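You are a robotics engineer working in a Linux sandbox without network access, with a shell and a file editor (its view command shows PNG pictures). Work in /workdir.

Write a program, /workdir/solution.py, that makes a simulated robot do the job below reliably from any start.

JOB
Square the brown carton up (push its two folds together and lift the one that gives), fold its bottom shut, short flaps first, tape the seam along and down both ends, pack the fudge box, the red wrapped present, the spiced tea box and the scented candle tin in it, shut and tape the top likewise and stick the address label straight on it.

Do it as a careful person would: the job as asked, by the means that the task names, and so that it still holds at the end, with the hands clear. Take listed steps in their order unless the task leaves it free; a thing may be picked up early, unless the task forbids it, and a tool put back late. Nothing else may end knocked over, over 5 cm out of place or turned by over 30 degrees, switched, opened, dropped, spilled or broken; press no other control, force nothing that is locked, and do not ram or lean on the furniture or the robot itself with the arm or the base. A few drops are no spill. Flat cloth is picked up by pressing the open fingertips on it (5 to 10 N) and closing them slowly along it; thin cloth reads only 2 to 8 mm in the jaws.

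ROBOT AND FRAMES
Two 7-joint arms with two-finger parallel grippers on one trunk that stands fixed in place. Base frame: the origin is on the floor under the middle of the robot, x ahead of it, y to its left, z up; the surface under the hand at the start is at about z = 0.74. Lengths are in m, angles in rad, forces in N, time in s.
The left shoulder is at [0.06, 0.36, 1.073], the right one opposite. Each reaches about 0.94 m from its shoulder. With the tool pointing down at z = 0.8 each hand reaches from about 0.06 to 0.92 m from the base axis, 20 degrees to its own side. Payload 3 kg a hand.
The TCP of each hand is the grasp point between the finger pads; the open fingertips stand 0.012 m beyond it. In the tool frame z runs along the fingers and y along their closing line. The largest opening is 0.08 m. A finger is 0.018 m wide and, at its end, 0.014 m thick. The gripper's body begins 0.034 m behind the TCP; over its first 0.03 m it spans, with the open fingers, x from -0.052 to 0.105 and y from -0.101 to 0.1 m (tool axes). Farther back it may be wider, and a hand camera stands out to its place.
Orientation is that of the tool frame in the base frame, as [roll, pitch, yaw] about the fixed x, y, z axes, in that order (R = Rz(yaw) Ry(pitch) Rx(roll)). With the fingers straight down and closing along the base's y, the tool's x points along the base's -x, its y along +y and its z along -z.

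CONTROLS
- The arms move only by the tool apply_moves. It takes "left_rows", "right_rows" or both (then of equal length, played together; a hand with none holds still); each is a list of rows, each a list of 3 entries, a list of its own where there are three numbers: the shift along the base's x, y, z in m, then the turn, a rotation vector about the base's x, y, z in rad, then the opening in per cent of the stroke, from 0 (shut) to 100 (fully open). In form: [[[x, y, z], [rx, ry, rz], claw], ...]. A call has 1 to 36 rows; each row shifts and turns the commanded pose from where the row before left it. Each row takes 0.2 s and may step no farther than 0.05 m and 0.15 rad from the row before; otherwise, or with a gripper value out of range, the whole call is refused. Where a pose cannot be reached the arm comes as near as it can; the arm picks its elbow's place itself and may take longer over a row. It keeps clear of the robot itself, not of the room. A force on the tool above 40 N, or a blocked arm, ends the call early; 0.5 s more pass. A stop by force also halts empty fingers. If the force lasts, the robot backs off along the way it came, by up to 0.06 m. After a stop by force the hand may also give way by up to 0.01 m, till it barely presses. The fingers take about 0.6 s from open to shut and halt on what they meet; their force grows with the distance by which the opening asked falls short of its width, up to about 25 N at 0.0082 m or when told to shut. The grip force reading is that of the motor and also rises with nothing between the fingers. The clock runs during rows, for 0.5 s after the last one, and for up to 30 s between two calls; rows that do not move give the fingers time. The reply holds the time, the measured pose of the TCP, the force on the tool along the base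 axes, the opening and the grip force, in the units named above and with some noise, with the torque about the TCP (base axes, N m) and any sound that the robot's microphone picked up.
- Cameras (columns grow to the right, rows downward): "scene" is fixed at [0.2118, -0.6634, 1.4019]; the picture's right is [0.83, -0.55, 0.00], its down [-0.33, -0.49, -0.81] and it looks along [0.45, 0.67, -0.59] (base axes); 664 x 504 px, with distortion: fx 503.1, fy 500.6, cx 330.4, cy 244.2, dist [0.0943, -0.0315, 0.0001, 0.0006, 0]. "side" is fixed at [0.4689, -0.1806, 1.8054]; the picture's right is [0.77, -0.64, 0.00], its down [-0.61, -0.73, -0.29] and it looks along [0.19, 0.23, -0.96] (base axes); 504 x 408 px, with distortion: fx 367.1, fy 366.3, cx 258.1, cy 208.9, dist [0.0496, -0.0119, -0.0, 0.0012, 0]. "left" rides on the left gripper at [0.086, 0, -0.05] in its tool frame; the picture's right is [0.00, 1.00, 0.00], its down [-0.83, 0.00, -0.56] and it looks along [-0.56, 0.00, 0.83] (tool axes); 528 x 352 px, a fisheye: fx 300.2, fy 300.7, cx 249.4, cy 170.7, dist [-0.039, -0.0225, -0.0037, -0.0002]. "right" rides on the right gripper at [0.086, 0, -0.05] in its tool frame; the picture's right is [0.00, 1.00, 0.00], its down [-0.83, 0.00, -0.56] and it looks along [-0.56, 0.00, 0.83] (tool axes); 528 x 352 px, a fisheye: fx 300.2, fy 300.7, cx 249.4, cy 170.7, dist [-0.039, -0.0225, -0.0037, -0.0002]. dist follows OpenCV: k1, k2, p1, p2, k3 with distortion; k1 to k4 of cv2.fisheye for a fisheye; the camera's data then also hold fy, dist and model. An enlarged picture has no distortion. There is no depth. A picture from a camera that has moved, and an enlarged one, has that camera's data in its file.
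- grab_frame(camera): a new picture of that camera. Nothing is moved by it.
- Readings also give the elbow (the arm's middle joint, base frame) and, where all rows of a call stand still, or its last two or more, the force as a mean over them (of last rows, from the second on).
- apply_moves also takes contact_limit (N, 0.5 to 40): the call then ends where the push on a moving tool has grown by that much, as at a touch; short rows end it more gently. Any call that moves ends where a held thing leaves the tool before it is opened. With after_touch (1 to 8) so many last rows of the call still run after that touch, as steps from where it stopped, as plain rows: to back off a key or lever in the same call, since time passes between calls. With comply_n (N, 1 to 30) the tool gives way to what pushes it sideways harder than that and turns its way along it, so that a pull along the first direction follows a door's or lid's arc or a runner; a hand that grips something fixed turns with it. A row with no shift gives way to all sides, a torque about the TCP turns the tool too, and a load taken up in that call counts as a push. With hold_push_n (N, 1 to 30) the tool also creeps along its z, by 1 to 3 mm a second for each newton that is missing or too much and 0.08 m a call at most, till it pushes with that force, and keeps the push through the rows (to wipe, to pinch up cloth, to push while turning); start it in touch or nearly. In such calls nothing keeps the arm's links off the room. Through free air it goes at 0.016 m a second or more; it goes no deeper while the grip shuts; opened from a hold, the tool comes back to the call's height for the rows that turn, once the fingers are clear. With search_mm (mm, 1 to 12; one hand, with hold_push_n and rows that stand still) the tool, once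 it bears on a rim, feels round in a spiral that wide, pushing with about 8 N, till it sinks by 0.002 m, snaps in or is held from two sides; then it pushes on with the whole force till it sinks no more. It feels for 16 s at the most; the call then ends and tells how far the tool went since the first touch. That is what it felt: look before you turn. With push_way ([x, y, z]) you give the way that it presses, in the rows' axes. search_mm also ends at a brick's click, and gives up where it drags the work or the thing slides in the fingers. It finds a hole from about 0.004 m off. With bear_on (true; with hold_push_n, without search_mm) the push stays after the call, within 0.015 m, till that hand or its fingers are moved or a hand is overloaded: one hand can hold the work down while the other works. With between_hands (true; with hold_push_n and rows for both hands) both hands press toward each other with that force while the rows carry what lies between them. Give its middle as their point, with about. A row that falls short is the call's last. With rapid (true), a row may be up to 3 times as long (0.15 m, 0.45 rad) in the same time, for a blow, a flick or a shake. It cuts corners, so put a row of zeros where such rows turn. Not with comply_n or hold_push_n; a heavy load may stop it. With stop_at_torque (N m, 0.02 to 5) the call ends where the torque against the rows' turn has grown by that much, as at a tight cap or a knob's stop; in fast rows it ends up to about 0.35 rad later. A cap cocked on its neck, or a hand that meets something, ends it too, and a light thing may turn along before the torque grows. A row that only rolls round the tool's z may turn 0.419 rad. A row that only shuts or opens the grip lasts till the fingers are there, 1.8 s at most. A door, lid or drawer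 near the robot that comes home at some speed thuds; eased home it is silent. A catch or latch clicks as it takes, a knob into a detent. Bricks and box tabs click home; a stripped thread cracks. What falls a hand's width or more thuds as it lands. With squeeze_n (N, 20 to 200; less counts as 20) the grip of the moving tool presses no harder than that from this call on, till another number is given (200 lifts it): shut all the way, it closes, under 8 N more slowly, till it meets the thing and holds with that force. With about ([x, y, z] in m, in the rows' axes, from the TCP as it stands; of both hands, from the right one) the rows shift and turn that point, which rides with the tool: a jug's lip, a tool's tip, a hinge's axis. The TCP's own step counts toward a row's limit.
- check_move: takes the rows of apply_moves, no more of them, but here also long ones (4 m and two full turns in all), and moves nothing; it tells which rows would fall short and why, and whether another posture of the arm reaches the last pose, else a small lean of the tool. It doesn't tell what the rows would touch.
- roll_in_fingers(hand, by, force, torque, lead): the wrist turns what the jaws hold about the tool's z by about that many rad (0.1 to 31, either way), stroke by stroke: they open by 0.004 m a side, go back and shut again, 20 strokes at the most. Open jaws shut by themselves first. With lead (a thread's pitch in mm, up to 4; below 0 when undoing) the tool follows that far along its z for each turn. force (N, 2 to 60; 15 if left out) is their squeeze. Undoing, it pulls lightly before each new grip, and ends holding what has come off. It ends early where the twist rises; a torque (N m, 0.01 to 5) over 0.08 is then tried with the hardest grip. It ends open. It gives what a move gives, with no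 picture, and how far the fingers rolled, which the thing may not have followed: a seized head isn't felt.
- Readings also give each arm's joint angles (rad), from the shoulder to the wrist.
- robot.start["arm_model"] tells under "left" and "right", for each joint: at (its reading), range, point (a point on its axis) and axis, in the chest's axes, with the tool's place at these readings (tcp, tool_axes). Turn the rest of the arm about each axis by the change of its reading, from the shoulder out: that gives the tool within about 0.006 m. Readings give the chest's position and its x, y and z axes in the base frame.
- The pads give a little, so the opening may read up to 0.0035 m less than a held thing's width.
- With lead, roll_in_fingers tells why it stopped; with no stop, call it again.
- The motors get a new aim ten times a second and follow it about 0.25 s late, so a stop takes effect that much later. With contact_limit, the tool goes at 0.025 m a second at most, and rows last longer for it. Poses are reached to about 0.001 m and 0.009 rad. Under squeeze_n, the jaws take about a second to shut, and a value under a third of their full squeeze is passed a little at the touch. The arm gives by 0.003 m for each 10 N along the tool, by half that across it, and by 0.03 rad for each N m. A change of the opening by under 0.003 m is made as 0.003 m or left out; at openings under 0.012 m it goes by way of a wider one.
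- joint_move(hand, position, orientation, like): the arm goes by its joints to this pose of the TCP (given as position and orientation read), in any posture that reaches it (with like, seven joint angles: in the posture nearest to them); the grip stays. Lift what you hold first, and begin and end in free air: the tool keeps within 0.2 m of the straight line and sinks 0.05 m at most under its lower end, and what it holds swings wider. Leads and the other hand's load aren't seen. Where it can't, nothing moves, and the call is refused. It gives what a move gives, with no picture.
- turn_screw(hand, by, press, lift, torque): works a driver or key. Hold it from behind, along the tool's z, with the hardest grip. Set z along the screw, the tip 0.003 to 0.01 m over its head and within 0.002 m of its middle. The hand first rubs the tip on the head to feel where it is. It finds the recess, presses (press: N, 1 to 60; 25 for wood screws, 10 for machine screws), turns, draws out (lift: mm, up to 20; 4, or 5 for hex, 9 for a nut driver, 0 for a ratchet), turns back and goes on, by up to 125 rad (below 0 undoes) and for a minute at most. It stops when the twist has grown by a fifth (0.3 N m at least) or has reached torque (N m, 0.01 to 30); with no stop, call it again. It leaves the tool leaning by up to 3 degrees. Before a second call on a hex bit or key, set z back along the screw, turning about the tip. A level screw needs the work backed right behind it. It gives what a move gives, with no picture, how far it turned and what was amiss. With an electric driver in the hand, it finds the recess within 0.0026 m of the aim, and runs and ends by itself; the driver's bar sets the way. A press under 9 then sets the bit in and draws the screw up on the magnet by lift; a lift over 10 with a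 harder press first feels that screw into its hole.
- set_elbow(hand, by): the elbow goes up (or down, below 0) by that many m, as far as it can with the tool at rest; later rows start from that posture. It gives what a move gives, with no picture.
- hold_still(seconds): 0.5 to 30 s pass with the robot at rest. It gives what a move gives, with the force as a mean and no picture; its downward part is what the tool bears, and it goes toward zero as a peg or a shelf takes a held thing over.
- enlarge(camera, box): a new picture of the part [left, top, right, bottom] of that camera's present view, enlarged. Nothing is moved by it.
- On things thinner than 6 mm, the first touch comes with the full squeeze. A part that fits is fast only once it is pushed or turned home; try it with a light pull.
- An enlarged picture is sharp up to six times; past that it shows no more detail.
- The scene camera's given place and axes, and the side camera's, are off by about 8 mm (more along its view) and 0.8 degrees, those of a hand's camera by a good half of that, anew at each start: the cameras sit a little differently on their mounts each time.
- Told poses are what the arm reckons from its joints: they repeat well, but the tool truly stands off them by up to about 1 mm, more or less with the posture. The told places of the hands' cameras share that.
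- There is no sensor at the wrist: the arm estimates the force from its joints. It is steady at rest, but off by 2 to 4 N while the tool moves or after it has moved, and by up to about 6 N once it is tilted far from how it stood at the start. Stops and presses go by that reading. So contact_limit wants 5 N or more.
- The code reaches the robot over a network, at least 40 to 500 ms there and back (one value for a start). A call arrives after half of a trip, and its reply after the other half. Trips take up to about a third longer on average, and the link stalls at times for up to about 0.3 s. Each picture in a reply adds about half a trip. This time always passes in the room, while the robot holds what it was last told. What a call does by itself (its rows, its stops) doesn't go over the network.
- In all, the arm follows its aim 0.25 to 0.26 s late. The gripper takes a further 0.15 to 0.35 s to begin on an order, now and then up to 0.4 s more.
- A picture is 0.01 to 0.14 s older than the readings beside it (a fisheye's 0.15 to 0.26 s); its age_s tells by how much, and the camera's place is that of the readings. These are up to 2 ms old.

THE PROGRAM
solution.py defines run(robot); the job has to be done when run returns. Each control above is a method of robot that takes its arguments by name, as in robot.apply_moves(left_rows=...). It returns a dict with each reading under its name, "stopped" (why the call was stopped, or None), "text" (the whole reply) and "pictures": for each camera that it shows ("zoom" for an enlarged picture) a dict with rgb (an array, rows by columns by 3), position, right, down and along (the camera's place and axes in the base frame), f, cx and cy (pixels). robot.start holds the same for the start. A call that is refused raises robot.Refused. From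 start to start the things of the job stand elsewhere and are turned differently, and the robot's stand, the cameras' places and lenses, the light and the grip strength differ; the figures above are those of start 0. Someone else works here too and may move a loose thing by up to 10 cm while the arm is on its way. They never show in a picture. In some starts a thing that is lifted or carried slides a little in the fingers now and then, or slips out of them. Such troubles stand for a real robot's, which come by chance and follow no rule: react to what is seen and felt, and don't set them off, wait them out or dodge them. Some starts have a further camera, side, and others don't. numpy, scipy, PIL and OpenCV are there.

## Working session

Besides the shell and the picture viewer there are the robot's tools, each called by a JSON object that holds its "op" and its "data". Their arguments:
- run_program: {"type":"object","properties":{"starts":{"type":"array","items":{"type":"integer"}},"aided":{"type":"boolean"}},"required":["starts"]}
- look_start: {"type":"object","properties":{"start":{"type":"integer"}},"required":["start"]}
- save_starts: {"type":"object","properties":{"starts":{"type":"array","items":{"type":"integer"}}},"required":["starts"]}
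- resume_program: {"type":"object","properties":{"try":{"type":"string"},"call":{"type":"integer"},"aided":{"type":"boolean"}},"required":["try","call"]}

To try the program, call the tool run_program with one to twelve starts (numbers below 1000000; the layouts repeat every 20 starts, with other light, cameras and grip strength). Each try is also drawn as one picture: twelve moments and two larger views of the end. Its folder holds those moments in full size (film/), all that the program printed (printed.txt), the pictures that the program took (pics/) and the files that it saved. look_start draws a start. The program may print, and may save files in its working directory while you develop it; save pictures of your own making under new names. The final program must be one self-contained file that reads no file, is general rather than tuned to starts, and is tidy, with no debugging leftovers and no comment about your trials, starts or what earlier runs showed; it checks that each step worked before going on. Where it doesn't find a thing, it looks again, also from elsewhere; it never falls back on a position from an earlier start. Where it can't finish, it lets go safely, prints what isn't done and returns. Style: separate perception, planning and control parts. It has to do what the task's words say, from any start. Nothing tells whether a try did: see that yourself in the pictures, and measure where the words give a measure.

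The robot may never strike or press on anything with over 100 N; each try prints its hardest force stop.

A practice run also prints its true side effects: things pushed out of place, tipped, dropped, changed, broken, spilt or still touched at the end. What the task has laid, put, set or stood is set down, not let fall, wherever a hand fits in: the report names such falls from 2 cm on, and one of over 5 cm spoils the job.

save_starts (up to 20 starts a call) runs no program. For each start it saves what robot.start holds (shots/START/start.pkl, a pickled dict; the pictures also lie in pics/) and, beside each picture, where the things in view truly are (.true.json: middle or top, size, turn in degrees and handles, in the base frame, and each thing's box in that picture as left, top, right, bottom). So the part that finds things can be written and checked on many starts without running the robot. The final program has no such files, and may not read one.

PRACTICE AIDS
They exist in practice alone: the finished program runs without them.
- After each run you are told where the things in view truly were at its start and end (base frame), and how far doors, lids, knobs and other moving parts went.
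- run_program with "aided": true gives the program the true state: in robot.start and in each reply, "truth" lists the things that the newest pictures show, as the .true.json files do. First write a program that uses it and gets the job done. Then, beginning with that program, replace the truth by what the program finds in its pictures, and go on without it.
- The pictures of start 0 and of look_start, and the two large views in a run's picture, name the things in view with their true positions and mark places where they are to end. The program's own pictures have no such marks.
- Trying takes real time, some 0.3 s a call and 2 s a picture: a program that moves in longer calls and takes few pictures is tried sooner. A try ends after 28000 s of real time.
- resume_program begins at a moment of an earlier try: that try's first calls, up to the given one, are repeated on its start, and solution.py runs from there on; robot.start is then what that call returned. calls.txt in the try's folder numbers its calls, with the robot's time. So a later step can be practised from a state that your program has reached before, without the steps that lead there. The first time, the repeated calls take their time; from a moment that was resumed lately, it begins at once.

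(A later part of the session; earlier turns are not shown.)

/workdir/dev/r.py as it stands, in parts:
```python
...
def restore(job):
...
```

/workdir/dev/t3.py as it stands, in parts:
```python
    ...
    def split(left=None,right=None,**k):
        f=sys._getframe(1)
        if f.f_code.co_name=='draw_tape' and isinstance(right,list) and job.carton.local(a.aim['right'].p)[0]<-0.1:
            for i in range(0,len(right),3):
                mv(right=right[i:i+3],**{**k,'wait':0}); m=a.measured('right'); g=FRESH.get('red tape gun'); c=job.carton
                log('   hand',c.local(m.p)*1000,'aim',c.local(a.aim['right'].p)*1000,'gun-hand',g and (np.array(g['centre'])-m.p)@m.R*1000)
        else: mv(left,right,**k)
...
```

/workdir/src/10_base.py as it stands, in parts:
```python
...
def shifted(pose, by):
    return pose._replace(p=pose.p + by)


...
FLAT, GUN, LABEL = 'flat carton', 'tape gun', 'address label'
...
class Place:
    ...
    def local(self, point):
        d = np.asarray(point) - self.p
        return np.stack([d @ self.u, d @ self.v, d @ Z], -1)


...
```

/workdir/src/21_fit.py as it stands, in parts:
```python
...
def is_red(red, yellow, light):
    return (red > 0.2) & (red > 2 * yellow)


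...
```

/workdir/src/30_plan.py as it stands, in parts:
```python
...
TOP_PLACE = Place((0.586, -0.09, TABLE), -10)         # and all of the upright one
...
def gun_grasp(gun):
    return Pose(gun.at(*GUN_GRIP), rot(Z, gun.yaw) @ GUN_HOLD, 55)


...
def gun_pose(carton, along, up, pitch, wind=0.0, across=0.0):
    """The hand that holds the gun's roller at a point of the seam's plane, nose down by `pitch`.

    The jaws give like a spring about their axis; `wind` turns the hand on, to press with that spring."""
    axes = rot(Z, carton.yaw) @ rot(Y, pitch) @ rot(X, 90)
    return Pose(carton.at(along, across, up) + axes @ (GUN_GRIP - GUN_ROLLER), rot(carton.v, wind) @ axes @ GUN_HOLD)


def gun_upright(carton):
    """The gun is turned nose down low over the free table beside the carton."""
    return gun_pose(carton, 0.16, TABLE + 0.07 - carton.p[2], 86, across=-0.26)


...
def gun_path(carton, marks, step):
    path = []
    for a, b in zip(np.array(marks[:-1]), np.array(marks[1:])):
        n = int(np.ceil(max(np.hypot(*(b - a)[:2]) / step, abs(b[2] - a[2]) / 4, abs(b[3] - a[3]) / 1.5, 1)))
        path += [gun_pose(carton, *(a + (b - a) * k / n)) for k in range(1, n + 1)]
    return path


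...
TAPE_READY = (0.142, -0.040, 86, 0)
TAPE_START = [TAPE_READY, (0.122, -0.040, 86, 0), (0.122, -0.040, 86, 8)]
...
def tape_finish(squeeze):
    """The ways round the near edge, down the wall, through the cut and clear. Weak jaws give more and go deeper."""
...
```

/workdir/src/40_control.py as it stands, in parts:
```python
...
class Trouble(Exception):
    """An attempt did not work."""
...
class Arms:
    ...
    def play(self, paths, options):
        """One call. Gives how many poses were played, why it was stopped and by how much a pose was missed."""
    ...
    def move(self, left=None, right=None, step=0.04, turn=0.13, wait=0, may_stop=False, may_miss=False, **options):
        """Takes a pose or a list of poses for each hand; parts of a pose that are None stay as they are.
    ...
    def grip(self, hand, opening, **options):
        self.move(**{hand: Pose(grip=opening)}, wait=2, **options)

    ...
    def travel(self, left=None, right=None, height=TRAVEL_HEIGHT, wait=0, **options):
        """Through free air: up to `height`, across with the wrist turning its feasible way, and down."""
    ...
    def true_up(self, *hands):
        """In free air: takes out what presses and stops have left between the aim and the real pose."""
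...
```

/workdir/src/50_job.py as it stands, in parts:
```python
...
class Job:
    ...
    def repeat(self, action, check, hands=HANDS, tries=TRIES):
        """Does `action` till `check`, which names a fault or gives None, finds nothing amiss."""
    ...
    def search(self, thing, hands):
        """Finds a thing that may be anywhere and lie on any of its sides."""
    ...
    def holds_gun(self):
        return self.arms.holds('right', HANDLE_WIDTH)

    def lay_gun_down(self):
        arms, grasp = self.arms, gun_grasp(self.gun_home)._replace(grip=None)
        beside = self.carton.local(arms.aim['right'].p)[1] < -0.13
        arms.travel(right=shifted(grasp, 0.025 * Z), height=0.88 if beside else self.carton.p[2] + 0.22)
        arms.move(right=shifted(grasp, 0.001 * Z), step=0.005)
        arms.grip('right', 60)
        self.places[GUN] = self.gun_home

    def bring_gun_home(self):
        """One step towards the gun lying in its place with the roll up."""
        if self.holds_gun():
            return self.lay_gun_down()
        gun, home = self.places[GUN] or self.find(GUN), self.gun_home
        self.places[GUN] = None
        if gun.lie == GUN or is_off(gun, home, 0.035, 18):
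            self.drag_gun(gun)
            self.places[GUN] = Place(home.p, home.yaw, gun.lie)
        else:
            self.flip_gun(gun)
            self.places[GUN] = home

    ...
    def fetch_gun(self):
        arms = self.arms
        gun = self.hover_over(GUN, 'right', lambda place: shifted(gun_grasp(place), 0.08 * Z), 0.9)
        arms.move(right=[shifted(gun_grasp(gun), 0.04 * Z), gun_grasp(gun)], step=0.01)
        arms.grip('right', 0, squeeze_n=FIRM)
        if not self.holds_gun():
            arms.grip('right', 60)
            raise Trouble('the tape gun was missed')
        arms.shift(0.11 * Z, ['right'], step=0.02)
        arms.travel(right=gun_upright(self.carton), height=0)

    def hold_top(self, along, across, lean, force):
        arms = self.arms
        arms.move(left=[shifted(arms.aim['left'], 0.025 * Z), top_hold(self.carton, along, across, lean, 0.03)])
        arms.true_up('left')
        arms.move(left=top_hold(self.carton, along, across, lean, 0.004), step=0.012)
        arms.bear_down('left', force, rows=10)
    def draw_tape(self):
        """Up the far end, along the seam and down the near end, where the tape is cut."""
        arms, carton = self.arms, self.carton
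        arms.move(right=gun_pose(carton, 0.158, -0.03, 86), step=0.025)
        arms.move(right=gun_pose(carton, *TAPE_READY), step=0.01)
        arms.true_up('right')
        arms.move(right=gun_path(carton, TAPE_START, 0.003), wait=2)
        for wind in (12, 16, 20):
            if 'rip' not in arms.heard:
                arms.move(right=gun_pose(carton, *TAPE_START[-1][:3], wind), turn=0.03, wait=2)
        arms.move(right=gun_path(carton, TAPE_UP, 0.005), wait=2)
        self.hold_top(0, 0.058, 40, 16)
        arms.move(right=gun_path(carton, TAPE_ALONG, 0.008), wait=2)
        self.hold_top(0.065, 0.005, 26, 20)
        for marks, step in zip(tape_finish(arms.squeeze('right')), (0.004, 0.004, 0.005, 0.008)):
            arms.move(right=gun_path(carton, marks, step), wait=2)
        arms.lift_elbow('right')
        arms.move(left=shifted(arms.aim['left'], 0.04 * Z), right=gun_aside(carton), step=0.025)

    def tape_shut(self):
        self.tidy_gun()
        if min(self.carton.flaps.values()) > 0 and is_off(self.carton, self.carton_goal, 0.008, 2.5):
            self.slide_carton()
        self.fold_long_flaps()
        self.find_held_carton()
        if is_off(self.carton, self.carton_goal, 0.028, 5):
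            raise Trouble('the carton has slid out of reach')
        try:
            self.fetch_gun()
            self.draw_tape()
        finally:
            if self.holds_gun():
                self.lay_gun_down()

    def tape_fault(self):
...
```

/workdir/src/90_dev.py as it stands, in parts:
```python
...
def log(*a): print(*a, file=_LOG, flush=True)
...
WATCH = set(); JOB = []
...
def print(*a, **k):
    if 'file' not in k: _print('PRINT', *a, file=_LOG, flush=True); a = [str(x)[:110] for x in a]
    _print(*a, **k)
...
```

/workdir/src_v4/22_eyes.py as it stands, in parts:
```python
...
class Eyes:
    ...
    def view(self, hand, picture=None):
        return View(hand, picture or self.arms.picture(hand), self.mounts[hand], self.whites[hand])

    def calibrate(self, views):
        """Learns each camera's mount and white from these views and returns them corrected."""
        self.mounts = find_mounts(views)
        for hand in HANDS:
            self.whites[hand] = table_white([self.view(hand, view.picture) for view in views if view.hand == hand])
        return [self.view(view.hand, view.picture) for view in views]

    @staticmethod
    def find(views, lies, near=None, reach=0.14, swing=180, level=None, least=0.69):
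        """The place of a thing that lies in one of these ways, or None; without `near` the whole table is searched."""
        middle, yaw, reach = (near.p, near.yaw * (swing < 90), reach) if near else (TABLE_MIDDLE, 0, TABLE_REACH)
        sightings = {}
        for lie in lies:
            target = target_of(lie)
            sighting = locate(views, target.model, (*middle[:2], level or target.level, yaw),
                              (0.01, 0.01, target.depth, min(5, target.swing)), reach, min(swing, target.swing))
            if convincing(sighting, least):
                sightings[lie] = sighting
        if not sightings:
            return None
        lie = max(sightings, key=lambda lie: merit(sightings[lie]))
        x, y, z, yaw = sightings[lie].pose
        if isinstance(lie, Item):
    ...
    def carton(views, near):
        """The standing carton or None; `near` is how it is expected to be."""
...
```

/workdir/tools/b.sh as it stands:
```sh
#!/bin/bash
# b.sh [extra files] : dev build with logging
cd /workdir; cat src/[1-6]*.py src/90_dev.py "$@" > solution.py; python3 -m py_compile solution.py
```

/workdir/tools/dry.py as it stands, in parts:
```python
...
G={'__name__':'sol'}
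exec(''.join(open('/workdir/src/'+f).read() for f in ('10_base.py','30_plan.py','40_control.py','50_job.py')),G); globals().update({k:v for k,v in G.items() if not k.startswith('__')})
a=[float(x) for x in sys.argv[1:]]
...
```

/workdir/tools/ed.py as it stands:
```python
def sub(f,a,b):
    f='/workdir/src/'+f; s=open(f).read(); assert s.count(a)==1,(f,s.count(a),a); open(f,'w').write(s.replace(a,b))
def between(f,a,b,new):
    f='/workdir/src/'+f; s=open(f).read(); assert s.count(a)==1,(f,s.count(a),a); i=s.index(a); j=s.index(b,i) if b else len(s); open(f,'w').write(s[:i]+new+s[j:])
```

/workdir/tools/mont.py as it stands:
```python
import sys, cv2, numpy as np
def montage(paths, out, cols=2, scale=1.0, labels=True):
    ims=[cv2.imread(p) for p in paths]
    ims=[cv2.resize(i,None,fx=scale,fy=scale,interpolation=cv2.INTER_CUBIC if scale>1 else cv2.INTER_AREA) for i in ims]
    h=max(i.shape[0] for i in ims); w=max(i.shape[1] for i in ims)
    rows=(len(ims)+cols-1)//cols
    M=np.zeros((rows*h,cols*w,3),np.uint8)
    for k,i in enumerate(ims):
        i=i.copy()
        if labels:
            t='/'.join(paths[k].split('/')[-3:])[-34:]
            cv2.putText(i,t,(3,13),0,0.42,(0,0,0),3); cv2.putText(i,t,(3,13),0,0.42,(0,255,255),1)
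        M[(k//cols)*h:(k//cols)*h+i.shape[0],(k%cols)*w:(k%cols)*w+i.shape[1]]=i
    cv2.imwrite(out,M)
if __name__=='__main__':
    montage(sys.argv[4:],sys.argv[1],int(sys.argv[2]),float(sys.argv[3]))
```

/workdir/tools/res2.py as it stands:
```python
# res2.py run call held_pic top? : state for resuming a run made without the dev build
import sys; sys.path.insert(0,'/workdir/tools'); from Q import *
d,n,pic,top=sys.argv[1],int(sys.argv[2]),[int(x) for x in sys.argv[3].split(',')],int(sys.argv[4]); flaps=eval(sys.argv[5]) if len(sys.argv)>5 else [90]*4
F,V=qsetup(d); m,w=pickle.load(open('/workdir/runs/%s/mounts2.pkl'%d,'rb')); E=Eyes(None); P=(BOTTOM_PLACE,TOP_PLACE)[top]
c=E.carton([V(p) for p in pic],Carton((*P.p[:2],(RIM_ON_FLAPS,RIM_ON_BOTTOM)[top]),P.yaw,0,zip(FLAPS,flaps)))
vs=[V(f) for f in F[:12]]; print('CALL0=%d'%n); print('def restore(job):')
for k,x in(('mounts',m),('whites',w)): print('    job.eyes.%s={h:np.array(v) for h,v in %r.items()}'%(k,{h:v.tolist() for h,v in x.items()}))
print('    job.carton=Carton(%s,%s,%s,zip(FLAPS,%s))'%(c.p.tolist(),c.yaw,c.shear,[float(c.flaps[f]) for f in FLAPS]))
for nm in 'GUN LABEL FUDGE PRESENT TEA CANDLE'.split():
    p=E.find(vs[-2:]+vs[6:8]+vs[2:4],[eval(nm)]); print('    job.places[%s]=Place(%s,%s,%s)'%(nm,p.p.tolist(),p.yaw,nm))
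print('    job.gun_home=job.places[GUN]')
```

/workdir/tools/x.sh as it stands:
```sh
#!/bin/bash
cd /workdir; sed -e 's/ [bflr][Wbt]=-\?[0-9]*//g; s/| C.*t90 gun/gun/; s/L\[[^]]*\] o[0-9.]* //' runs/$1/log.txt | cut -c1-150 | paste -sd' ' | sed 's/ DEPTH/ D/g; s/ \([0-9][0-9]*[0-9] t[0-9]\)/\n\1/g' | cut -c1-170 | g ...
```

```bash
cd /workdir && python3 tools/slips.py 0 2>/dev/null | cut -c1-230 | tail -40; ls runs/093_start53/pics | head -20; cat tools/P.py; ls dev
```

```text
0
294_right.json
294_right.png
298_right.json
298_right.png
304_right.json
304_right.png
311_right.json
311_right.png
317_right.json
317_right.png
323_right.json
323_right.png
import sys, time; sys.path.insert(0,'/workdir/tools'); from D import *
import os
exec(''.join(open('/workdir/src/'+f).read() for f in sorted(f for f in os.listdir('/workdir/src') if f[0] in '123')))
np.set_printoptions(precision=2,suppress=True,linewidth=200)
def grabs(D,pat=''): return [r for r in D if r['call']=='grab_frame' and pat in ' '.join(r['who'])]
def mkview(r,mounts=None,whites=None):
    h=r['kw']['camera']; v=View(h,picture(r['file']),*([mounts[h]] if mounts else []),*([whites[h]] if whites else [])); v.rec=r; return v
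def setup(d):
    D=load(d); G=grabs(D); f='/workdir/runs/%s/mounts.pkl'%d
    if not os.path.exists(f): pickle.dump(find_mounts([mkview(r) for r in G[:12]]),open(f,'wb'))
    m=pickle.load(open(f,'rb')); w={h:table_white([mkview(r,m) for r in G[:10] if r['kw']['camera']==h]) for h in HANDS}
    return D,G,(lambda r: mkview(r,m,w))
def runs(pat='069*'): return [d.split('/')[-1] for d in sorted(glob.glob('/workdir/runs/'+pat))]
def true_flat(K):
    t=K['brown carton']; return Place([*(np.array(t['centre']) + 0.075 * heading(t['yaw']))[:2], TABLE], t['yaw'] + 90)
def draw(v,model,pose,scale=2,col=(0,255,0),im=None):
    if im is None: im=cv2.resize(v.rgb[:,:,::-1],None,fx=scale,fy=scale,interpolation=cv2.INTER_CUBIC)
    sh=placed(model.shape(*pose[4:]),np.array(pose,float)); p=edge_points(sh,12)[0]; px=v.project(p[~hidden(v,sh,p)])
    for q in px: cv2.circle(im,tuple(np.round(((q+0.5)*scale-0.5)*8).astype(int).tolist()),7,col,-1,cv2.LINE_AA,3)
    return im
def sheet(ims,cols,out='/tmp/m.png'):
    ims=list(ims); ims+=[np.zeros_like(ims[0])]*(-len(ims)%cols); cv2.imwrite(out,np.vstack([np.hstack(ims[i:i+cols]) for i in range(0,len(ims),cols)]))
def true_carton(recs):
    F={}; [F.update(r['fresh']) for r in recs]
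    if 'brown carton' not in F: return None
    t=F['brown carton']; c=np.array(t['centre']); sg=1 if c[2]>0.83 else -1; yaw=t['yaw']
    w=[(180-t['now'] if 'back' in n else t['now']) for n,t in F.items() if n.endswith('wall') and 'now' in t]; w=w[0] if w else 90
    m=c+HALF_SHORT*heading(yaw+sg*w)
    if 'brown carton back wall' in F: m=(c+F['brown carton back wall']['centre'])/2
    if 'brown carton left wall' in F and 'brown carton right wall' in F:
        d=np.array(F['brown carton right wall']['centre'])-F['brown carton left wall']['centre']; yaw=np.degrees(np.arctan2(d[1],d[0]))
    C=Carton([*m[:2],RIM_ON_FLAPS if sg>0 else RIM_ON_BOTTOM],wrap(yaw,180,20),sg*(w-90)); C.flaps={}
    for n,t in F.items():
        if n.endswith(('bottom flap' if sg>0 else 'top flap')):
            l=C.local(t['pivot']); C.flaps[('far' if l[0]>0 else 'near') if abs(l[0])>abs(l[1]) else ('left' if l[1]>0 else 'right')]=t['now']
    return C
FL=('near','far','left','right')
def carton_sets(G):
    i=0
    while i<len(G):
        w=[x.split(':')[0] for x in G[i]['who']]
        if 'find_carton' in w and i+1<len(G): yield G[i:i+2]; i+=2
        elif 'shut_and_tape' in w and 'take_gun' not in w and G[i]['kw']['camera']=='right' and 'find_carton' in str(G[i-1]['who']): yield G[i:i+1]; i+=1
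        else: i+=1
e1.py
e10.py
e11.py
e12.py
e13.py
e14.py
e15.py
e16.py
e17.py
e18.py
e19.py
e2.py
e20.py
e21.py
e22.py
e23.py
e24.py
e25.py
e26.py
e27.py
e28.py
e29.py
e3.py
e30.py
e31.py
e32.py
e4.py
e5.py
e6.py
e7.py
e8.py
e9.py
lib0.py
r.py
t1.py
t2.py
t3.py
t4.py
t5.py
t6.py
t7.py
```

```bash
cd /workdir && timeout 500 python3 tools/slips.py '0[4-8]*' 2>/dev/null | cut -c1-260 | tail -40; python3 tools/mont.py /tmp/m.png 3 0.7 runs/093_start53/pics/*_right.png; cat dev/e32.py
```

```text
070_start39 7 ['red tape@249 take_gun [40 17  0]->[  13  -22 -137] o0 dt2']
076_start53 1 ['red tape@129 hold_top [43 25 -1]->[49 18  4] o22 dt38', 'red tape@133 draw_tape [50 20  2]->[53 17 11] o22 dt48', 'red tape@143 lay_gun_down [53 17 11]->[ 53  18 -10] o22 dt73']
076_start54 6 ['red wrap@177 set_down [ 0  1 15]->[-1  0 20] o46 dt6']
078_start56 1 ['red tape@114 lay_gun_down [42 17  2]->[ -53 -232 -268] o0 dt68']
078_start64 6 ['red tape@351 lay_gun_down [42 17 -1]->[  84    4 -264] o0 dt72']
082_start40 6 ['red wrap@179 set_down [-1  1 14]->[-2  0 21] o46 dt6']
082_start56 7 ['red wrap@197 set_down [ 0  0 13]->[-1  0 22] o46 dt5']
084_start73 1 ['red tape@254 draw_tape [39 17 -1]->[106   3  14] o24 dt10', 'red tape@256 draw_tape [106  10  14]->[96 10 14] o24 dt13', 'red tape@257 draw_tape [96 10 14]->[88 27 12] o24 dt17']
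181
def lab(b):
    for t in b.last.get('truth',[]):
        if 'address' in t['name']: log('   ',t['centre'],t['yaw'],t['tilt'],t['foot_top_z'],{k:v for k,v in t.items() if k not in('centre','yaw','tilt','foot_top_z','size','name')})
def run(robot):
    b = Bot(robot); b.g=dict(left=0,right=100)
    m,u=np.array([0.6045,-0.1065,0.9185]),unit([0.8988,-0.4384,0]); v=np.cross(Z,u)
    def pose(s,h,pit,g=0):
        a=np.radians(pit); z=np.cos(a)*u-np.sin(a)*Z
        return (m+0.035*v+s*u+h*Z-0.012*z,tool(z,v),g)
    def press(s,h,lean,g=0):
        a=np.radians(lean); w=np.cos(a)*Z+np.sin(a)*u
        return (m+0.035*v+s*u+h*Z+0.012*w,tool(-w,u),g)
    t=m+0.035*v+0.02*Z
    def see(tag): b.st(tag); zoom_at(b,'right',t-0.03*u,0.07); lab(b)
    b.go(left=pose(-0.042,0.022,42),step=0.005)
    b.go(right=[(b.p['right']+[0,-0.03,0.12],),(m+0.1*u-0.1*v+0.14*Z,tool(-Z,-v),0),press(0.07,0.06,30),press(0.04,0.012,30)]); b.st()
    b.go(right=press(0.04,0.0,30),step=0.004,hold=3); see('press')
    b.go(left=(None,None,12),hold=3); see('open')
    for s,h in ((-0.046,0.021),(-0.050,0.020),(-0.056,0.020),(-0.066,0.022)):
        r=b.go(left=pose(s,h,42,12),step=0.002,hold=2); see((s,h))
    b.go(left=pose(-0.10,0.06,42,12),step=0.01); see('away'); b.pic('side')
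```

View /tmp/m.png

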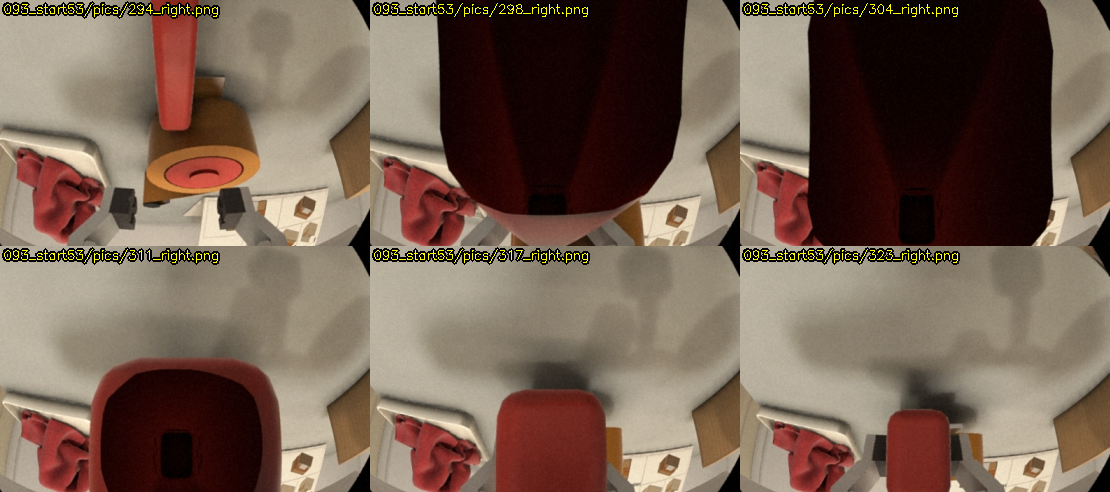

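```bash
cd /workdir && python3 - <<'E'
import glob,re
for f in sorted(glob.glob('runs/0[78]*/log.txt')):
    L=[l for l in open(f) if re.match(r'\d+ t',l)]
    out=[]
    for i,l in enumerate(L):
        if 'set_elbow' in l and i>4:
            s=''.join('S' if 'snap' in x else '.' for x in L[i-4:i]); g=re.search(r' g(\d+)',L[i-1]).group(1)
            j=re.findall(r'\[([^\]]*)\]',l)
            out.append('%s g%s j6 %s->%s'%(s,g,j[0].split(',')[5],j[1].split(',')[5]))
    if out: print(f.split('/')[1],out)
E
```

```text
082_start40 ['...S g21 j6  0.969-> 0.89', '.S.S g21 j6  0.089-> 0.627']
082_start46 ['...S g44 j6  0.895-> 0.895', '.SS. g44 j6  0.096-> 0.611']
082_start53 ['...S g20 j6  0.93-> 0.93', '.S.S g20 j6  0.129-> 0.684']
082_start56 ['...S g31 j6  0.81-> 0.81', '.S.S g31 j6  0.138-> 0.712']
082_start60 ['...S g20 j6  0.984-> 0.923', '...S g20 j6  0.939-> 0.867']
082_start63 ['..S. g28 j6  0.998-> 0.904', '.SS. g28 j6  0.103-> 0.639']
084_start73 ['.... g29 j6  0.935-> 0.935']
```

```bash
cd /workdir && grep -n -B2 set_elbow runs/082_start53/log.txt runs/082_start56/log.txt | cut -c1-75; python3 tools/res.py 082_start53 113 > dev/r.py; cat dev/r.py | cut -c1-200; grep -E "^(9[0-9]|1[01][0-9]) " runs/082_start53/log.txt | cut -c1-50 | paste -sd' ' | cut -c1-1500
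```

```text
runs/082_start53/log.txt-104-111 t280 draw_tape:1461 L[-4, -1, 20] o47.6 R[
runs/082_start53/log.txt-105-112 t284 draw_tape:1461 L[-4, 0, 20] o47.6 R[0
runs/082_start53/log.txt:106:113 t285 set_elbow [0.318, -0.426, 0.237, 2.79
--
runs/082_start53/log.txt-263-273 t650 draw_tape:1461 L[-4, 2, 20] o48.2 R[-
runs/082_start53/log.txt-264-274 t654 draw_tape:1461 L[-4, 2, 20] o48.2 R[0
runs/082_start53/log.txt:265:275 t656 set_elbow [1.951, -1.051, -1.466, 2.6
--
runs/082_start56/log.txt-101-108 t274 draw_tape:1461 L[2, 1, 21] o47.9 R[-8
runs/082_start56/log.txt-102-109 t278 draw_tape:1461 L[2, 1, 21] o47.9 R[-2
runs/082_start56/log.txt:103:110 t279 set_elbow [0.553, -0.433, 0.03, 2.805
--
runs/082_start56/log.txt-276-289 t678 draw_tape:1461 L[3, 1, 20] o49.3 R[-1
runs/082_start56/log.txt-277-290 t682 draw_tape:1461 L[2, 1, 19] o49.3 R[-3
runs/082_start56/log.txt:278:291 t685 set_elbow [1.939, -1.035, -1.454, 2.6
CALL0=113
def restore(job):
    job.eyes.mounts={h:np.array(v) for h,v in {'left': [0.0021128231863926155, 0.0003660132849392278, -0.004378515966629472, 0.005867322016773435, 0.0012416901439737337, -0.0025490548676241555], 'righ
    job.eyes.whites={h:np.array(v) for h,v in {'left': [5.296502113342285, 5.201698303222656, 5.069141864776611], 'right': [5.177190780639648, 5.1241655349731445, 5.011864185333252]}.items()}
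    job.carton=Carton((0.6162,-0.0791,0.9165),-7.3,-1.7,zip(FLAPS,[90, 90, 90, 89]))
    T={getattr(t,"name",t):t for t in (FLAT,GUN,LABEL,*ITEMS)}
    job.places[T['flat carton']]=Place((0.5739,-0.1071,0.74),0.7,T['flat carton'])
    job.places[T['tape gun']]=Place((0.6426,-0.4127,0.769),8.1,T['tape gun'])
    job.places[T['address label']]=Place((0.7413,0.2144,0.815),7.9,T['address label'])
    job.places[T['fudge box']]=Place((0.6266,0.1995,0.7738),-2.0,T['fudge box'])
    job.places[T['red wrapped present']]=Place((0.5278,0.294,0.7783),0.3,T['red wrapped present'])
    job.places[T['spiced tea box']]=Place((0.6279,0.2915,0.7819),2.6,T['spiced tea box'])
    job.places[T['scented candle tin']]=Place((0.5283,0.1993,0.7823),0.0,T['scented candle tin'])
    job.gun_home=Place((0.6417,-0.4128,0.769),8.3,GUN)
91 t224 fetch_gun:1431 L[0, 2, 16] o72.1 R[0, 1, 0 92 t226 fetch_gun:1432 L[0, 2, 16] o72.1 R[-1, 2,  93 t228 fetch_gun:1436 L[1, 1, 15] o72.1 R[0, 1, - 94 t232 fetch_gun:1437 L[0, 2, 16] o72.1 R[1, 2, - 95 t233 fetch_gun:1437 L[0, 1, 16] o72.1 R[1, 3, - 96 t236 draw_tape:1449 L[0, 1, 16] o72.1 R[2, 2, - 97 t237 draw_tape:1450 L[0, 2, 16] o72.1 R[1, 2, - 98 t241 draw_tape:1452 L[0, 2, 16] o72.1 R[4, 3, - 99 t246 draw_tape:1456 L[0, 1, 16] o72.0 R[1, 2, 2 100 t249 hold_top:1441 L[-2, 0, -2] o47.6 R[-1, 2, 101 t250 hold_top:1442 L[-2, 0, 0] o47.6 R[0, 2, 3 102 t252 hold_top:1443 L[-1, -2, 4] o47.6 R[0, 2,  103 t255 hold_top:1444 L[-3, 0, 16] o47.8 R[0, 2,  104 t260 draw_tape:1458 L[-3, 0, 16] o47.8 R[2, 2, 105 t262 hold_top:1441 L[0, -1, 0] o47.6 R[1, 4, 4 106 t263 hold_top:1442 L[0, 0, -1] o47.6 R[1, 4, 4 107 t264 hold_top:1443 L[-1, -2, 1] o47.6 R[1, 4,  108 t267 hold_top:1444 L[-5, 2, 20] o47.6 R[1, 4,  109 t273 draw_tape:1461 L[-4, -2, 20] o47.6 R[-5,  110 t277 draw_tape:1461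 L[-4, -1, 20] o47.6 R[-4,  111 t280 draw_tape:1461 L[-4, -1, 20] o47.6 R[-1,  112 t284 draw_tape:1461 L[-4, 0, 20] o47.6 R[0, 1, 113 t285 set_elbow [0.318, -0.426, 0.237, 2.798, 1 114 t288 draw_tape:1463 L[-1, 0, -2] o47.6 R[0, 3, 115 t292 lay_gun_down:1401 L[0, 1, -2] o47.6 R[0,  116 t294 lay_gun_down:1401 L[0, 0, -2] o47.6 R[-1, 117 t295 lay_gun_down:1402 L[0, 0, -1] o47.6 R[0,  118 t297 lay_gun_down:1403 L[0, 0, -2] o47.6 R[-1, 119 t303 look:1183 L[-1, 0, -1] o79.6 R[0, 0, 0] o
```

```bash
cd /workdir && python3 tools/res.py 082_start53 273 > dev/r.py && cat > /tmp/e.py <<'E'
def main(job, steps):
    restore(job); arms=job.arms; c=job.carton; job.carton_goal=TOP_PLACE; WATCH.add('red tape gun')
    arms.aim['right']=gun_pose(c,-0.1235,-0.060,51)._replace(grip=0); arms.aim['left']=arms.aim['left']._replace(grip=60)
    def J(): log('   J',arms.reading['right_joint angles'],arms.reading['right_elbow'],arms.reading['right_position'])
    J()
    path=gun_path(c,tape_finish(20)[3],0.008)
    for i in range(0,len(path),2):
        arms.move(right=path[i:i+2]); log('   ',i,np.round(c.local(path[min(i+1,len(path)-1)].p),3)); J()
        if 'snap' in arms.heard: break
    for m in ((-0.16,-0.04,60,-0.14),(-0.02,-0.03,60,-0.17)):
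        arms.move(right=gun_pose(c,*m[:3],across=m[3]),step=0.04); J()
    job.lay_gun_down(); J()
E
tools/b.sh dev/r.py /tmp/e.py
```

```text
(no output)
```

{"op": "resume_program", "data": {"try": "082_start53", "call": 273, "aided": true}}

```text
start 53: the program ran to its end; ended at 669 s after 12 calls; force stops 0; side effects: parcel front top is still touched; picture: runs/094_start53/film.png
truly, at the start (base frame, m): brown carton middle [0.658, -0.059, 0.742], turned -64.0 degrees; fudge box middle [0.627, 0.199, 0.761], turned -2.0 degrees; brown carton inside top [0.618, -0.079, 0.818], turned -64.0 degrees; red wrapped present middle [0.529, 0.293, 0.763], turned 0.0 degrees; spiced tea box middle [0.629, 0.291, 0.765], turned 3.0 degrees; scented candle tin middle [0.529, 0.199, 0.764], turned -90.0 degrees; address label middle [0.742, 0.214, 0.815], turned -82.0 degrees; brown carton front bottom flap middle [0.578, -0.098, 0.742], turned to 0.0 degrees (shut 90.0, open 0.0); brown carton left bottom flap middle [0.566, -0.065, 0.748], turned to 0.0 degrees (shut 90.0, open 0.0); plywood mat middle [0.579, 0.245, 0.743], turned -90.0 degrees; brown carton left wall middle [0.642, -0.028, 0.748], turned to 2.0 degrees (shut 90.0, open 0.0); brown carton back bottom flap middle [0.644, -0.233, 0.751], turned to 0.0 degrees (shut 90.0, open 0.0); brown carton back wall middle [0.724, -0.194, 0.751], turned to 178.0 degrees (shut 90.0, open 0.0); brown carton left top flap middle [0.719, 0.01, 0.748], turned to 0.0 degrees (shut 90.0, open 0.0); brown carton front top flap middle [0.738, -0.02, 0.742], turned to 0.0 degrees (shut 90.0, open 0.0); brown carton back top flap middle [0.804, -0.155, 0.751], turned to 0.0 degrees (shut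 90.0, open 0.0)
truly, at the end (base frame, m): brown carton middle [0.597, -0.011, 0.792], turned -9.0 degrees; address label middle [0.742, 0.214, 0.815], turned -82.0 degrees; brown carton right top flap middle [0.66, -0.101, 0.839], turned to 90.0 degrees (shut 90.0, open 0.0); red tape gun middle [0.643, -0.412, 0.769], turned 9.0 degrees; brown carton front top flap middle [0.591, -0.049, 0.843], turned to 90.3 degrees (shut 90.0, open 0.0); brown carton back top flap middle [0.584, -0.126, 0.843], turned to 90.3 degrees (shut 90.0, open 0.0); brown carton right wall middle [0.698, -0.105, 0.792], turned to 87.5 degrees (shut 90.0, open 0.0); brown carton back wall middle [0.578, -0.163, 0.792], turned to 92.5 degrees (shut 90.0, open 0.0); brown carton left top flap middle [0.515, -0.074, 0.839], turned to 90.0 degrees (shut 90.0, open 0.0); brown carton back bottom flap middle [0.584, -0.126, 0.742], turned to 90.0 degrees (shut 90.0, open 0.0); brown carton left wall middle [0.477, -0.069, 0.792], turned to 87.5 degrees (shut 90.0, open 0.0); washing tray middle [0.864, -0.602, 0.751], turned 180.0 degrees; red christmas t-shirt middle [0.875, -0.606, 0.782], its own corners (two of the hem, then the upper outer ends) [[0.868, -0.534, 0.746], [0.886, -0.604, 0.745], [0.774, -0.649, 0.745], [0.955, -0.554, 0.745]], the middle of its top edge [0.86, -0.665, 0.751], 18% lying open; label feeder middle [0.768, 0.217, 0.777], turned -82.0 degrees; leaflet middle [1.013, -0.129, 0.873], turned -94.0 degrees; plywood mat middle [0.579, 0.245, 0.743], turned -90.0 degrees
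truly, parts that move: brown carton front bottom flap turns from 90 (shut) to 0 (open) degrees: 0 at the start, 0 to 0 on the way, 0 at the end; brown carton left bottom flap turns from 90 (shut) to 0 (open) degrees: 0 at the start, 0 to 0 on the way, 0 at the end; brown carton left wall turns from 90 (shut) to 0 (open) degrees: 2 at the start, 2 to 87.5 on the way, 87.5 at the end; brown carton back bottom flap turns from 90 (shut) to 0 (open) degrees: 0 at the start, 0 to 90.1 on the way, 90 at the end; brown carton back wall turns from 90 (shut) to 0 (open) degrees: 178 at the start, 92.5 to 178 on the way, 92.5 at the end; brown carton left top flap turns from 90 (shut) to 0 (open) degrees: 0 at the start, 0 to 90 on the way, 90 at the end; brown carton front top flap turns from 90 (shut) to 0 (open) degrees: 0 at the start, 0 to 90.3 on the way, 90.3 at the end; brown carton back top flap turns from 90 (shut) to 0 (open) degrees: 0 at the start, 0 to 90.3 on the way, 90.3 at the end
```

```bash
cd /workdir && tools/x.sh 094_start53 . | cut -c1-250; grep -E "^ +(J|[0-9])" runs/094_start53/log.txt | cut -c1-140
```

```text
   J [1.969, -0.848, -1.571, 2.73, 2.417, 0.463, -1.115] [0.2279, -0.546, 1.282] [0.3769, -0.0537, 0.9444]
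274 t651  R[0, 1, -5] o23.3 q-0.04 g20 gun[0.413, -0.06, 0.924] y-9.0 t91     0 [-0.213  0.     0.109]    J [1.958, -0.899, -1.552, 2.712, 2.426, 0.391, -1.061] [0.2289, 
275 t652  R[1, 4, -6] o22.8 q-0.10 g20 gun[0.41, -0.059, 0.928] y-9.0 t90     2 [-0.215  0.     0.115]    J [1.95, -0.923, -1.525, 2.702, 2.442, 0.337, -1.007] [0.229, -0
276 t653  R[1, 3, -5] o22.4 q-0.06 g20 gun[0.405, -0.058, 0.932] y-9.0 t90     4 [-0.219  0.     0.12 ]    J [1.943, -0.944, -1.503, 2.695, 2.461, 0.293, -0.96] [0.2288, 
277 t654  R[0, 3, -5] o22.1 q-0.01 g20 gun[0.4, -0.057, 0.934] y-8.0 t90     6 [-0.223  0.     0.125]    J [1.943, -0.97, -1.491, 2.688, 2.473, 0.251, -0.913] [0.2301, -0
278 t655  R[0, 3, -6] o22.1 q-0.04 g21 gun[0.395, -0.056, 0.936] y-9.0 t90     8 [-0.226  0.     0.129]    J [1.948, -1.011, -1.489, 2.674, 2.51, 0.202, -0.904] [0.234, -
279 t656  R[2, 3, -4] o22.1 q-0.05 g20 gun[0.389, -0.055, 0.938] y-8.0 t90 heard: snap     10 [-0.229  0.     0.132]    J [1.948, -1.033, -1.48, 2.667, 2.524, 0.168, -0.8
280 t658  R[2, 3, -4] o22.1 q0.15 g20 gun[0.382, -0.196, 0.947] y-9.0 t90    J [1.403, -1.518, -1.449, 2.854, 2.18, -0.278, -1.037] [0.0881, -0.6839, 1.1002] [0.3465, -0.
281 t660  R[1, 4, -3] o22.1 q0.02 g20 gun[0.516, -0.247, 0.958] y-9.0 t90    J [1.658, -1.616, -1.518, 2.314, 2.464, -0.532, -1.48] [0.1701, -0.667, 1.0628] [0.4797, -0.2
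282 t664 lay_gun_down:1402 R[-1, 1, -3] o22.0 q0.00 g20 gun[0.647, -0.412, 0.793] y8.0 t1
283 t666 lay_gun_down:1402 R[0, 1, -2] o22.0 q0.25 g20 gun[0.642, -0.412, 0.793] y8.0 t0
284 t667 lay_gun_down:1403 R[0, -1, -3] o22.0 q0.04 g20 gun[0.642, -0.412, 0.77] y9.0 t0
285 t669 lay_gun_down:1404 R[-1, 0, 0] o48.0 q-0.20 g0 gun[0.643, -0.412, 0.769] y9.0 t0    J [2.552, -0.817, -2.524, 1.845, 2.243, -0.417, -2.691] [0.3162, -0.4739, 1.24
   J [1.969, -0.848, -1.571, 2.73, 2.417, 0.463, -1.115] [0.2279, -0.546, 1.282] [0.3769, -0.0537, 0.9444]
    0 [-0.213  0.     0.109]
   J [1.958, -0.899, -1.552, 2.712, 2.426, 0.391, -1.061] [0.2289, -0.5569, 1.271] [0.3775, -0.0541, 0.9513]
    2 [-0.215  0.     0.115]
   J [1.95, -0.923, -1.525, 2.702, 2.442, 0.337, -1.007] [0.229, -0.5621, 1.267] [0.3753, -0.0537, 0.957]
    4 [-0.219  0.     0.12 ]
   J [1.943, -0.944, -1.503, 2.695, 2.461, 0.293, -0.96] [0.2288, -0.5651, 1.2629] [0.3713, -0.0528, 0.9626]
    6 [-0.223  0.     0.125]
   J [1.943, -0.97, -1.491, 2.688, 2.473, 0.251, -0.913] [0.2301, -0.5701, 1.2572] [0.3676, -0.0518, 0.9668]
    8 [-0.226  0.     0.129]
   J [1.948, -1.011, -1.489, 2.674, 2.51, 0.202, -0.904] [0.234, -0.5749, 1.247] [0.3652, -0.0512, 0.9707]
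    10 [-0.229  0.     0.132]
   J [1.948, -1.033, -1.48, 2.667, 2.524, 0.168, -0.866] [0.235, -0.5789, 1.2409] [0.3615, -0.0508, 0.9742]
   J [1.403, -1.518, -1.449, 2.854, 2.18, -0.278, -1.037] [0.0881, -0.6839, 1.1002] [0.3465, -0.1908, 0.9762]
   J [1.658, -1.616, -1.518, 2.314, 2.464, -0.532, -1.48] [0.1701, -0.667, 1.0628] [0.4797, -0.2411, 0.986]
   J [2.552, -0.817, -2.524, 1.845, 2.243, -0.417, -2.691] [0.3162, -0.4739, 1.2402] [0.603, -0.4362, 0.7695]
```

```bash
cd /workdir && python3 - <<'E'
exec(open('tools/ed.py').read())
sub('22_eyes.py','''    @staticmethod
    def is_inside(''','''    @staticmethod
    def gun_is_seated(view):
        """The end of the gun's handle, red or in deep shade, covers the lens unless the gun has slid out along the jaws."""
        red, yellow, light = view.colour[10:110, 200:310].T
        return np.mean(is_red(red, yellow, light) | (light < -1.5)) > 0.5

    @staticmethod
    def is_inside(''')
between('50_job.py','    def lay_gun_down(self):','    def bring_gun_home','''    def lay_gun_down(self, height, hover):
        """Carries the gun home at `height` and lowers it slowly from `hover` above its place."""
        arms, grasp = self.arms, gun_grasp(self.gun_home)._replace(grip=None)
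        arms.travel(right=shifted(grasp, hover * Z), height=height)
        arms.move(right=shifted(grasp, 0.001 * Z), step=0.005, may_stop=True)
        arms.grip('right', 60)
        self.places[GUN] = self.gun_home

    def rescue_gun(self):
        """Lays down a gun that is still held, with room for it to have slid or swung in the jaws."""
        if self.holds_gun():
            self.lay_gun_down(self.carton.p[2] + 0.25, 0.1)

''')
sub('50_job.py','''            return self.lay_gun_down()
''','''            return self.rescue_gun()
''')
sub('50_job.py','''        arms.travel(right=gun_upright(self.carton), height=0)
''','''        arms.travel(right=gun_upright(self.carton), height=0)
        arms.move(right=gun_pose(self.carton, 0.158, -0.03, 86), step=0.025)
        arms.move(right=gun_pose(self.carton, *TAPE_READY), step=0.01)
        arms.true_up('right')
        if not self.eyes.gun_is_seated(self.eyes.view('right')):
            raise Trouble('the tape gun has slid in the jaws')
''')
sub('50_job.py','''        arms.move(right=gun_pose(carton, 0.158, -0.03, 86), step=0.025)
        arms.move(right=gun_pose(carton, *TAPE_READY), step=0.01)
        arms.true_up('right')
        arms.move(right=gun_path(carton, TAPE_START''','''        arms.move(right=gun_path(carton, TAPE_START''')
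sub('50_job.py','''            self.draw_tape()
        finally:
            if self.holds_gun():
                self.lay_gun_down()
''','''            self.draw_tape()
            self.lay_gun_down(0.88, 0.025)
        finally:
            self.rescue_gun()
''')
E
python3 tools/res2.py 083_start73 245 285 1 > dev/r.py; cat > /tmp/e.py <<'E'
def main(job, steps):
    restore(job); arms=job.arms; job.carton_goal=TOP_PLACE; WATCH.add('red tape gun')
    arms.aim['left']=arms.aim['left']._replace(grip=90)
    first=[1]; old=job.tape_shut
    def ts():
        if not first: return old()
        first.pop()
        try:
            job.fetch_gun(); job.draw_tape(); job.lay_gun_down(0.88,0.025)
        finally: job.rescue_gun()
    job.repeat(ts, job.tape_fault, tries=5)
    play(job,steps,10)
E
tools/b.sh dev/r.py /tmp/e.py; cut -c1-150 dev/r.py | sed -n 5,6p
```

```text
    job.carton=Carton([0.5905340582220078, -0.08807121685690147, 0.8424999999999999],-9.321653772062099,2.18455346474137,zip(FLAPS,[90.0, 89.813679075
    job.places[GUN]=Place([0.6426325638433867, -0.41351856599280573, 0.769],8.252171603149039,GUN)
```

{"op": "resume_program", "data": {"try": "083_start73", "call": 245, "aided": true}}

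```text
start 73: the program ran to its end; ended at 821 s after 68 calls; force stops 0; side effects: none; picture: runs/095_start73/film.png
truly, at the start (base frame, m): brown carton middle [0.658, -0.059, 0.742], turned -64.0 degrees; fudge box middle [0.627, 0.199, 0.761], turned -2.0 degrees; brown carton inside top [0.618, -0.079, 0.818], turned -64.0 degrees; red wrapped present middle [0.529, 0.293, 0.763], turned 0.0 degrees; spiced tea box middle [0.629, 0.291, 0.765], turned 3.0 degrees; scented candle tin middle [0.529, 0.199, 0.764], turned -90.0 degrees; address label middle [0.742, 0.214, 0.815], turned -82.0 degrees; plywood mat middle [0.579, 0.245, 0.743], turned -90.0 degrees; label feeder middle [0.768, 0.217, 0.777], turned -82.0 degrees; brown carton back bottom flap middle [0.644, -0.233, 0.751], turned to 0.0 degrees (shut 90.0, open 0.0); brown carton right bottom flap middle [0.663, -0.262, 0.744], turned to -0.0 degrees (shut 90.0, open 0.0); brown carton back wall middle [0.724, -0.193, 0.751], turned to 178.0 degrees (shut 90.0, open 0.0); red tape gun middle [0.642, -0.413, 0.769], turned 8.0 degrees; brown carton right wall middle [0.74, -0.225, 0.744], turned to 2.0 degrees (shut 90.0, open 0.0); brown carton front bottom flap middle [0.578, -0.098, 0.742], turned to 0.0 degrees (shut 90.0, open 0.0); brown carton left bottom flap middle [0.566, -0.065, 0.748], turned to 0.0 degrees (shut 90.0, open 0.0)
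truly, at the end (base frame, m): brown carton middle [0.602, -0.012, 0.792], turned -9.0 degrees; address label middle [0.597, -0.053, 0.845], turned -99.0 degrees; red tape gun middle [0.644, -0.414, 0.769], turned 8.0 degrees; brown carton front top flap middle [0.596, -0.05, 0.843], turned to 90.3 degrees (shut 90.0, open 0.0); brown carton left top flap middle [0.52, -0.075, 0.839], turned to 90.0 degrees (shut 90.0, open 0.0); brown carton back top flap middle [0.589, -0.127, 0.843], turned to 90.2 degrees (shut 90.0, open 0.0); brown carton back wall middle [0.583, -0.165, 0.792], turned to 92.5 degrees (shut 90.0, open 0.0); brown carton right top flap middle [0.665, -0.102, 0.839], turned to 90.0 degrees (shut 90.0, open 0.0); brown carton left wall middle [0.482, -0.07, 0.792], turned to 87.5 degrees (shut 90.0, open 0.0); brown carton right wall middle [0.703, -0.107, 0.792], turned to 87.5 degrees (shut 90.0, open 0.0); red christmas t-shirt middle [0.875, -0.606, 0.782], its own corners (two of the hem, then the upper outer ends) [[0.868, -0.534, 0.746], [0.886, -0.604, 0.745], [0.775, -0.649, 0.745], [0.955, -0.553, 0.745]], the middle of its top edge [0.86, -0.664, 0.751], 18% lying open; washing tray middle [0.864, -0.602, 0.751], turned -180.0 degrees
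truly, parts that move: brown carton back bottom flap turns from 90 (shut) to 0 (open) degrees: 0 at the start, 0 to 90.1 on the way, 90 at the end; brown carton right bottom flap turns from 90 (shut) to 0 (open) degrees: -0 at the start, -0 to -0 on the way, -0 at the end; brown carton back wall turns from 90 (shut) to 0 (open) degrees: 178 at the start, 92.5 to 178 on the way, 92.5 at the end; brown carton right wall turns from 90 (shut) to 0 (open) degrees: 2 at the start, 2 to 87.5 on the way, 87.5 at the end; brown carton front bottom flap turns from 90 (shut) to 0 (open) degrees: 0 at the start, 0 to 90 on the way, 90 at the end; brown carton left bottom flap turns from 90 (shut) to 0 (open) degrees: 0 at the start, 0 to 0 on the way, 0 at the end; brown carton left top flap turns from 90 (shut) to 0 (open) degrees: 90 at the start, 90 to 90 on the way, 90 at the end; brown carton left wall turns from 90 (shut) to 0 (open) degrees: 87.4 at the start, 87.4 to 87.5 on the way, 87.5 at the end
```

```bash
cd /workdir; sed -e 's/ [bflr][Wbt]=-\?[0-9]*//g; s/| C.*t90 gun/gun/; s/L\[[^]]*\] o[0-9.]* //; s/| C.*//' runs/095_start73/log.txt | grep -vE "look:|fold_long|hold_top|lay_label" | cut -c1-130 | head -48; ls runs/095_start73/pics | head -20 | paste -sd' '
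```

```text
SEE tape gun  1 ['e0.99 c1.00'] [ 0.6437 -0.4134  0.769 ] 8.0 err [-0.3 -0.4  0. ] 0.0
248 t640 hover_over:1223 R[1, -1, 0] o43.9 q0.05 g0 gun[0.644, -0.413, 0.769] y8.0 t0
SEE tape gun  1 ['e0.75 c1.00'] [ 0.6452 -0.4131  0.769 ] 8.3 err [ 1.2 -0.1  0. ] 0.3
250 t643 fetch_gun:1443 R[0, -1, 1] o43.9 q0.05 g0 gun[0.644, -0.413, 0.769] y8.0 t0
251 t645 fetch_gun:1444 R[0, -1, 0] o22.1 q0.04 g29 gun[0.644, -0.414, 0.769] y8.0 t0
252 t647 fetch_gun:1448 R[0, -1, -4] o22.1 q0.12 g29 gun[0.643, -0.414, 0.878] y8.0 t1
253 t652 fetch_gun:1449 R[-1, 0, -2] o22.1 q0.21 g29 gun[0.746, -0.377, 0.956] y-7.0 t90
254 t655 fetch_gun:1450 R[-1, -1, -2] o22.1 q0.21 g28 gun[0.786, -0.12, 0.957] y-8.0 t90
255 t656 fetch_gun:1451 R[1, 0, -2] o22.1 q0.31 g29 gun[0.77, -0.117, 0.948] y-8.0 t90
257 t661 draw_tape:1466 R[6, 0, -2] o24.1 q-0.73 g29 gun[0.753, -0.114, 0.947] y-4.0 t90 heard: rip
258 t667 draw_tape:1470 R[2, 0, 7] o22.1 q-0.30 g29 gun[0.644, -0.096, 1.004] y-8.0 t90 heard: rip, rip, rip
263 t682 draw_tape:1472 R[2, 0, 7] o22.1 q-0.41 g29 gun[0.477, -0.067, 1.004] y-8.0 t90 heard: rip, rip, rip
268 t700 draw_tape:1475 R[-5, 2, -1] o22.1 q0.78 g29 gun[0.342, -0.046, 0.913] y-9.0 t90 heard: rip, rip
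269 t704 draw_tape:1475 R[-6, 1, -1] o22.4 q0.91 g29 gun[0.345, -0.047, 0.862] y-8.0 t90 heard: rip, rip, snap, rip
270 t708 draw_tape:1475 R[-6, 0, 0] o22.1 q0.68 g29 gun[0.418, -0.058, 0.922] y-8.0 t90
271 t712 draw_tape:1475 R[2, 1, -4] o22.1 q0.38 g30 gun[0.383, -0.053, 0.939] y-8.0 t90 heard: snap
272 t714 set_elbow [1.96, -1.045, -1.468, 2.655, 2.496, 0.126, -0.737] [1.51, -0.403, -0.937, 2.815, 2.131, 0.656, 0.099]
273 t716 draw_tape:1477 R[0, 2, -2] o22.1 q0.31 g29 gun[0.391, -0.196, 0.956] y-7.0 t90
274 t722 lay_gun_down:1408 R[-1, -1, -4] o22.1 q0.26 g29 gun[0.644, -0.412, 0.792] y8.0 t1
275 t723 lay_gun_down:1408 R[0, 0, -5] o22.1 q0.22 g29 gun[0.643, -0.413, 0.794] y8.0 t0
276 t725 lay_gun_down:1409 R[0, 0, -4] o22.1 q0.21 g29 gun[0.643, -0.413, 0.769] y8.0 t0
277 t727 lay_gun_down:1410 R[0, 0, -1] o47.9 q-0.05 g0 gun[0.644, -0.414, 0.769] y8.0 t0
285 t744 joint_move left [-0.794, 0.382, 1.576, 1.827, -0.368, 1.25, -0.26] [0.312, 0.031, 0.295, 1.84, 0.035, 1.196, -0.539]
286 t746 joint_move right [1.602, -0.552, -1.093, 2.091, -0.456, 1.269, -0.459] [0.71, -0.229, -0.379, 2.114, -0.016, 1.171, -0.79
SEE carton 2 ['e0.70 c0.97', 'e0.96 c0.92'] [ 0.5924 -0.0876  0.8425] y-9.3 s2.5 [90, 90, 90, 90] err [0.4 0.4 0. ] -0.1 -0.0
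===== 10 stick the label on
SEE address label  1 ['e0.96 c1.00'] [0.7436 0.2152 0.815 ] 7.8 err [1.6 1.2 0. ] -0.2
290 t758 hover_over:1223 R[1, -1, 0] o79.9 q0.07 g0 
291 t760 hover_over:1223 R[1, 0, 0] o79.9 q0.08 g0 
SEE address label  1 ['e0.97 c1.00'] [0.7413 0.2136 0.815 ] 7.6 err [-0.7 -0.4  0. ] -0.4
293 t762 peel_label:1604 R[1, 0, 0] o79.9 q0.07 g0 
294 t764 peel_label:1605 R[1, 0, 0] o79.9 q0.08 g0 
295 t768 peel_label:1606 R[1, 0, 1] o79.9 q0.09 g0 
SEE carton 2 ['e0.79 c0.86', 'e0.88 c0.81'] [ 0.5927 -0.0881  0.8425] y-9.3 s2.6 [90, 90, 90, 90] err [0.2 0.4 0. ] 0.2 0.1
SEE address label  2 ['e1.00 c0.94'] [ 0.598  -0.0529  0.8442] -8.5 err [ 1.   0.1 -0.8] 0.5
===== 11 put the tape gun back
SEE tape gun  1 ['e1.00 c1.00'] [ 0.6439 -0.4147  0.769 ] 8.2 err [-0.1 -0.7  0. ] 0.2
287_right.json 287_right.png 289_right.json 289_right.png 291_right.json 291_right.png 298_right.json 298_right.png 324_left.json 324_left.png 325_right.json 325_right.png 327_left.json 327_left.png 328_right.json 328_right.png 334_left.json 334_left.png 337_left.json 337_left.png
```

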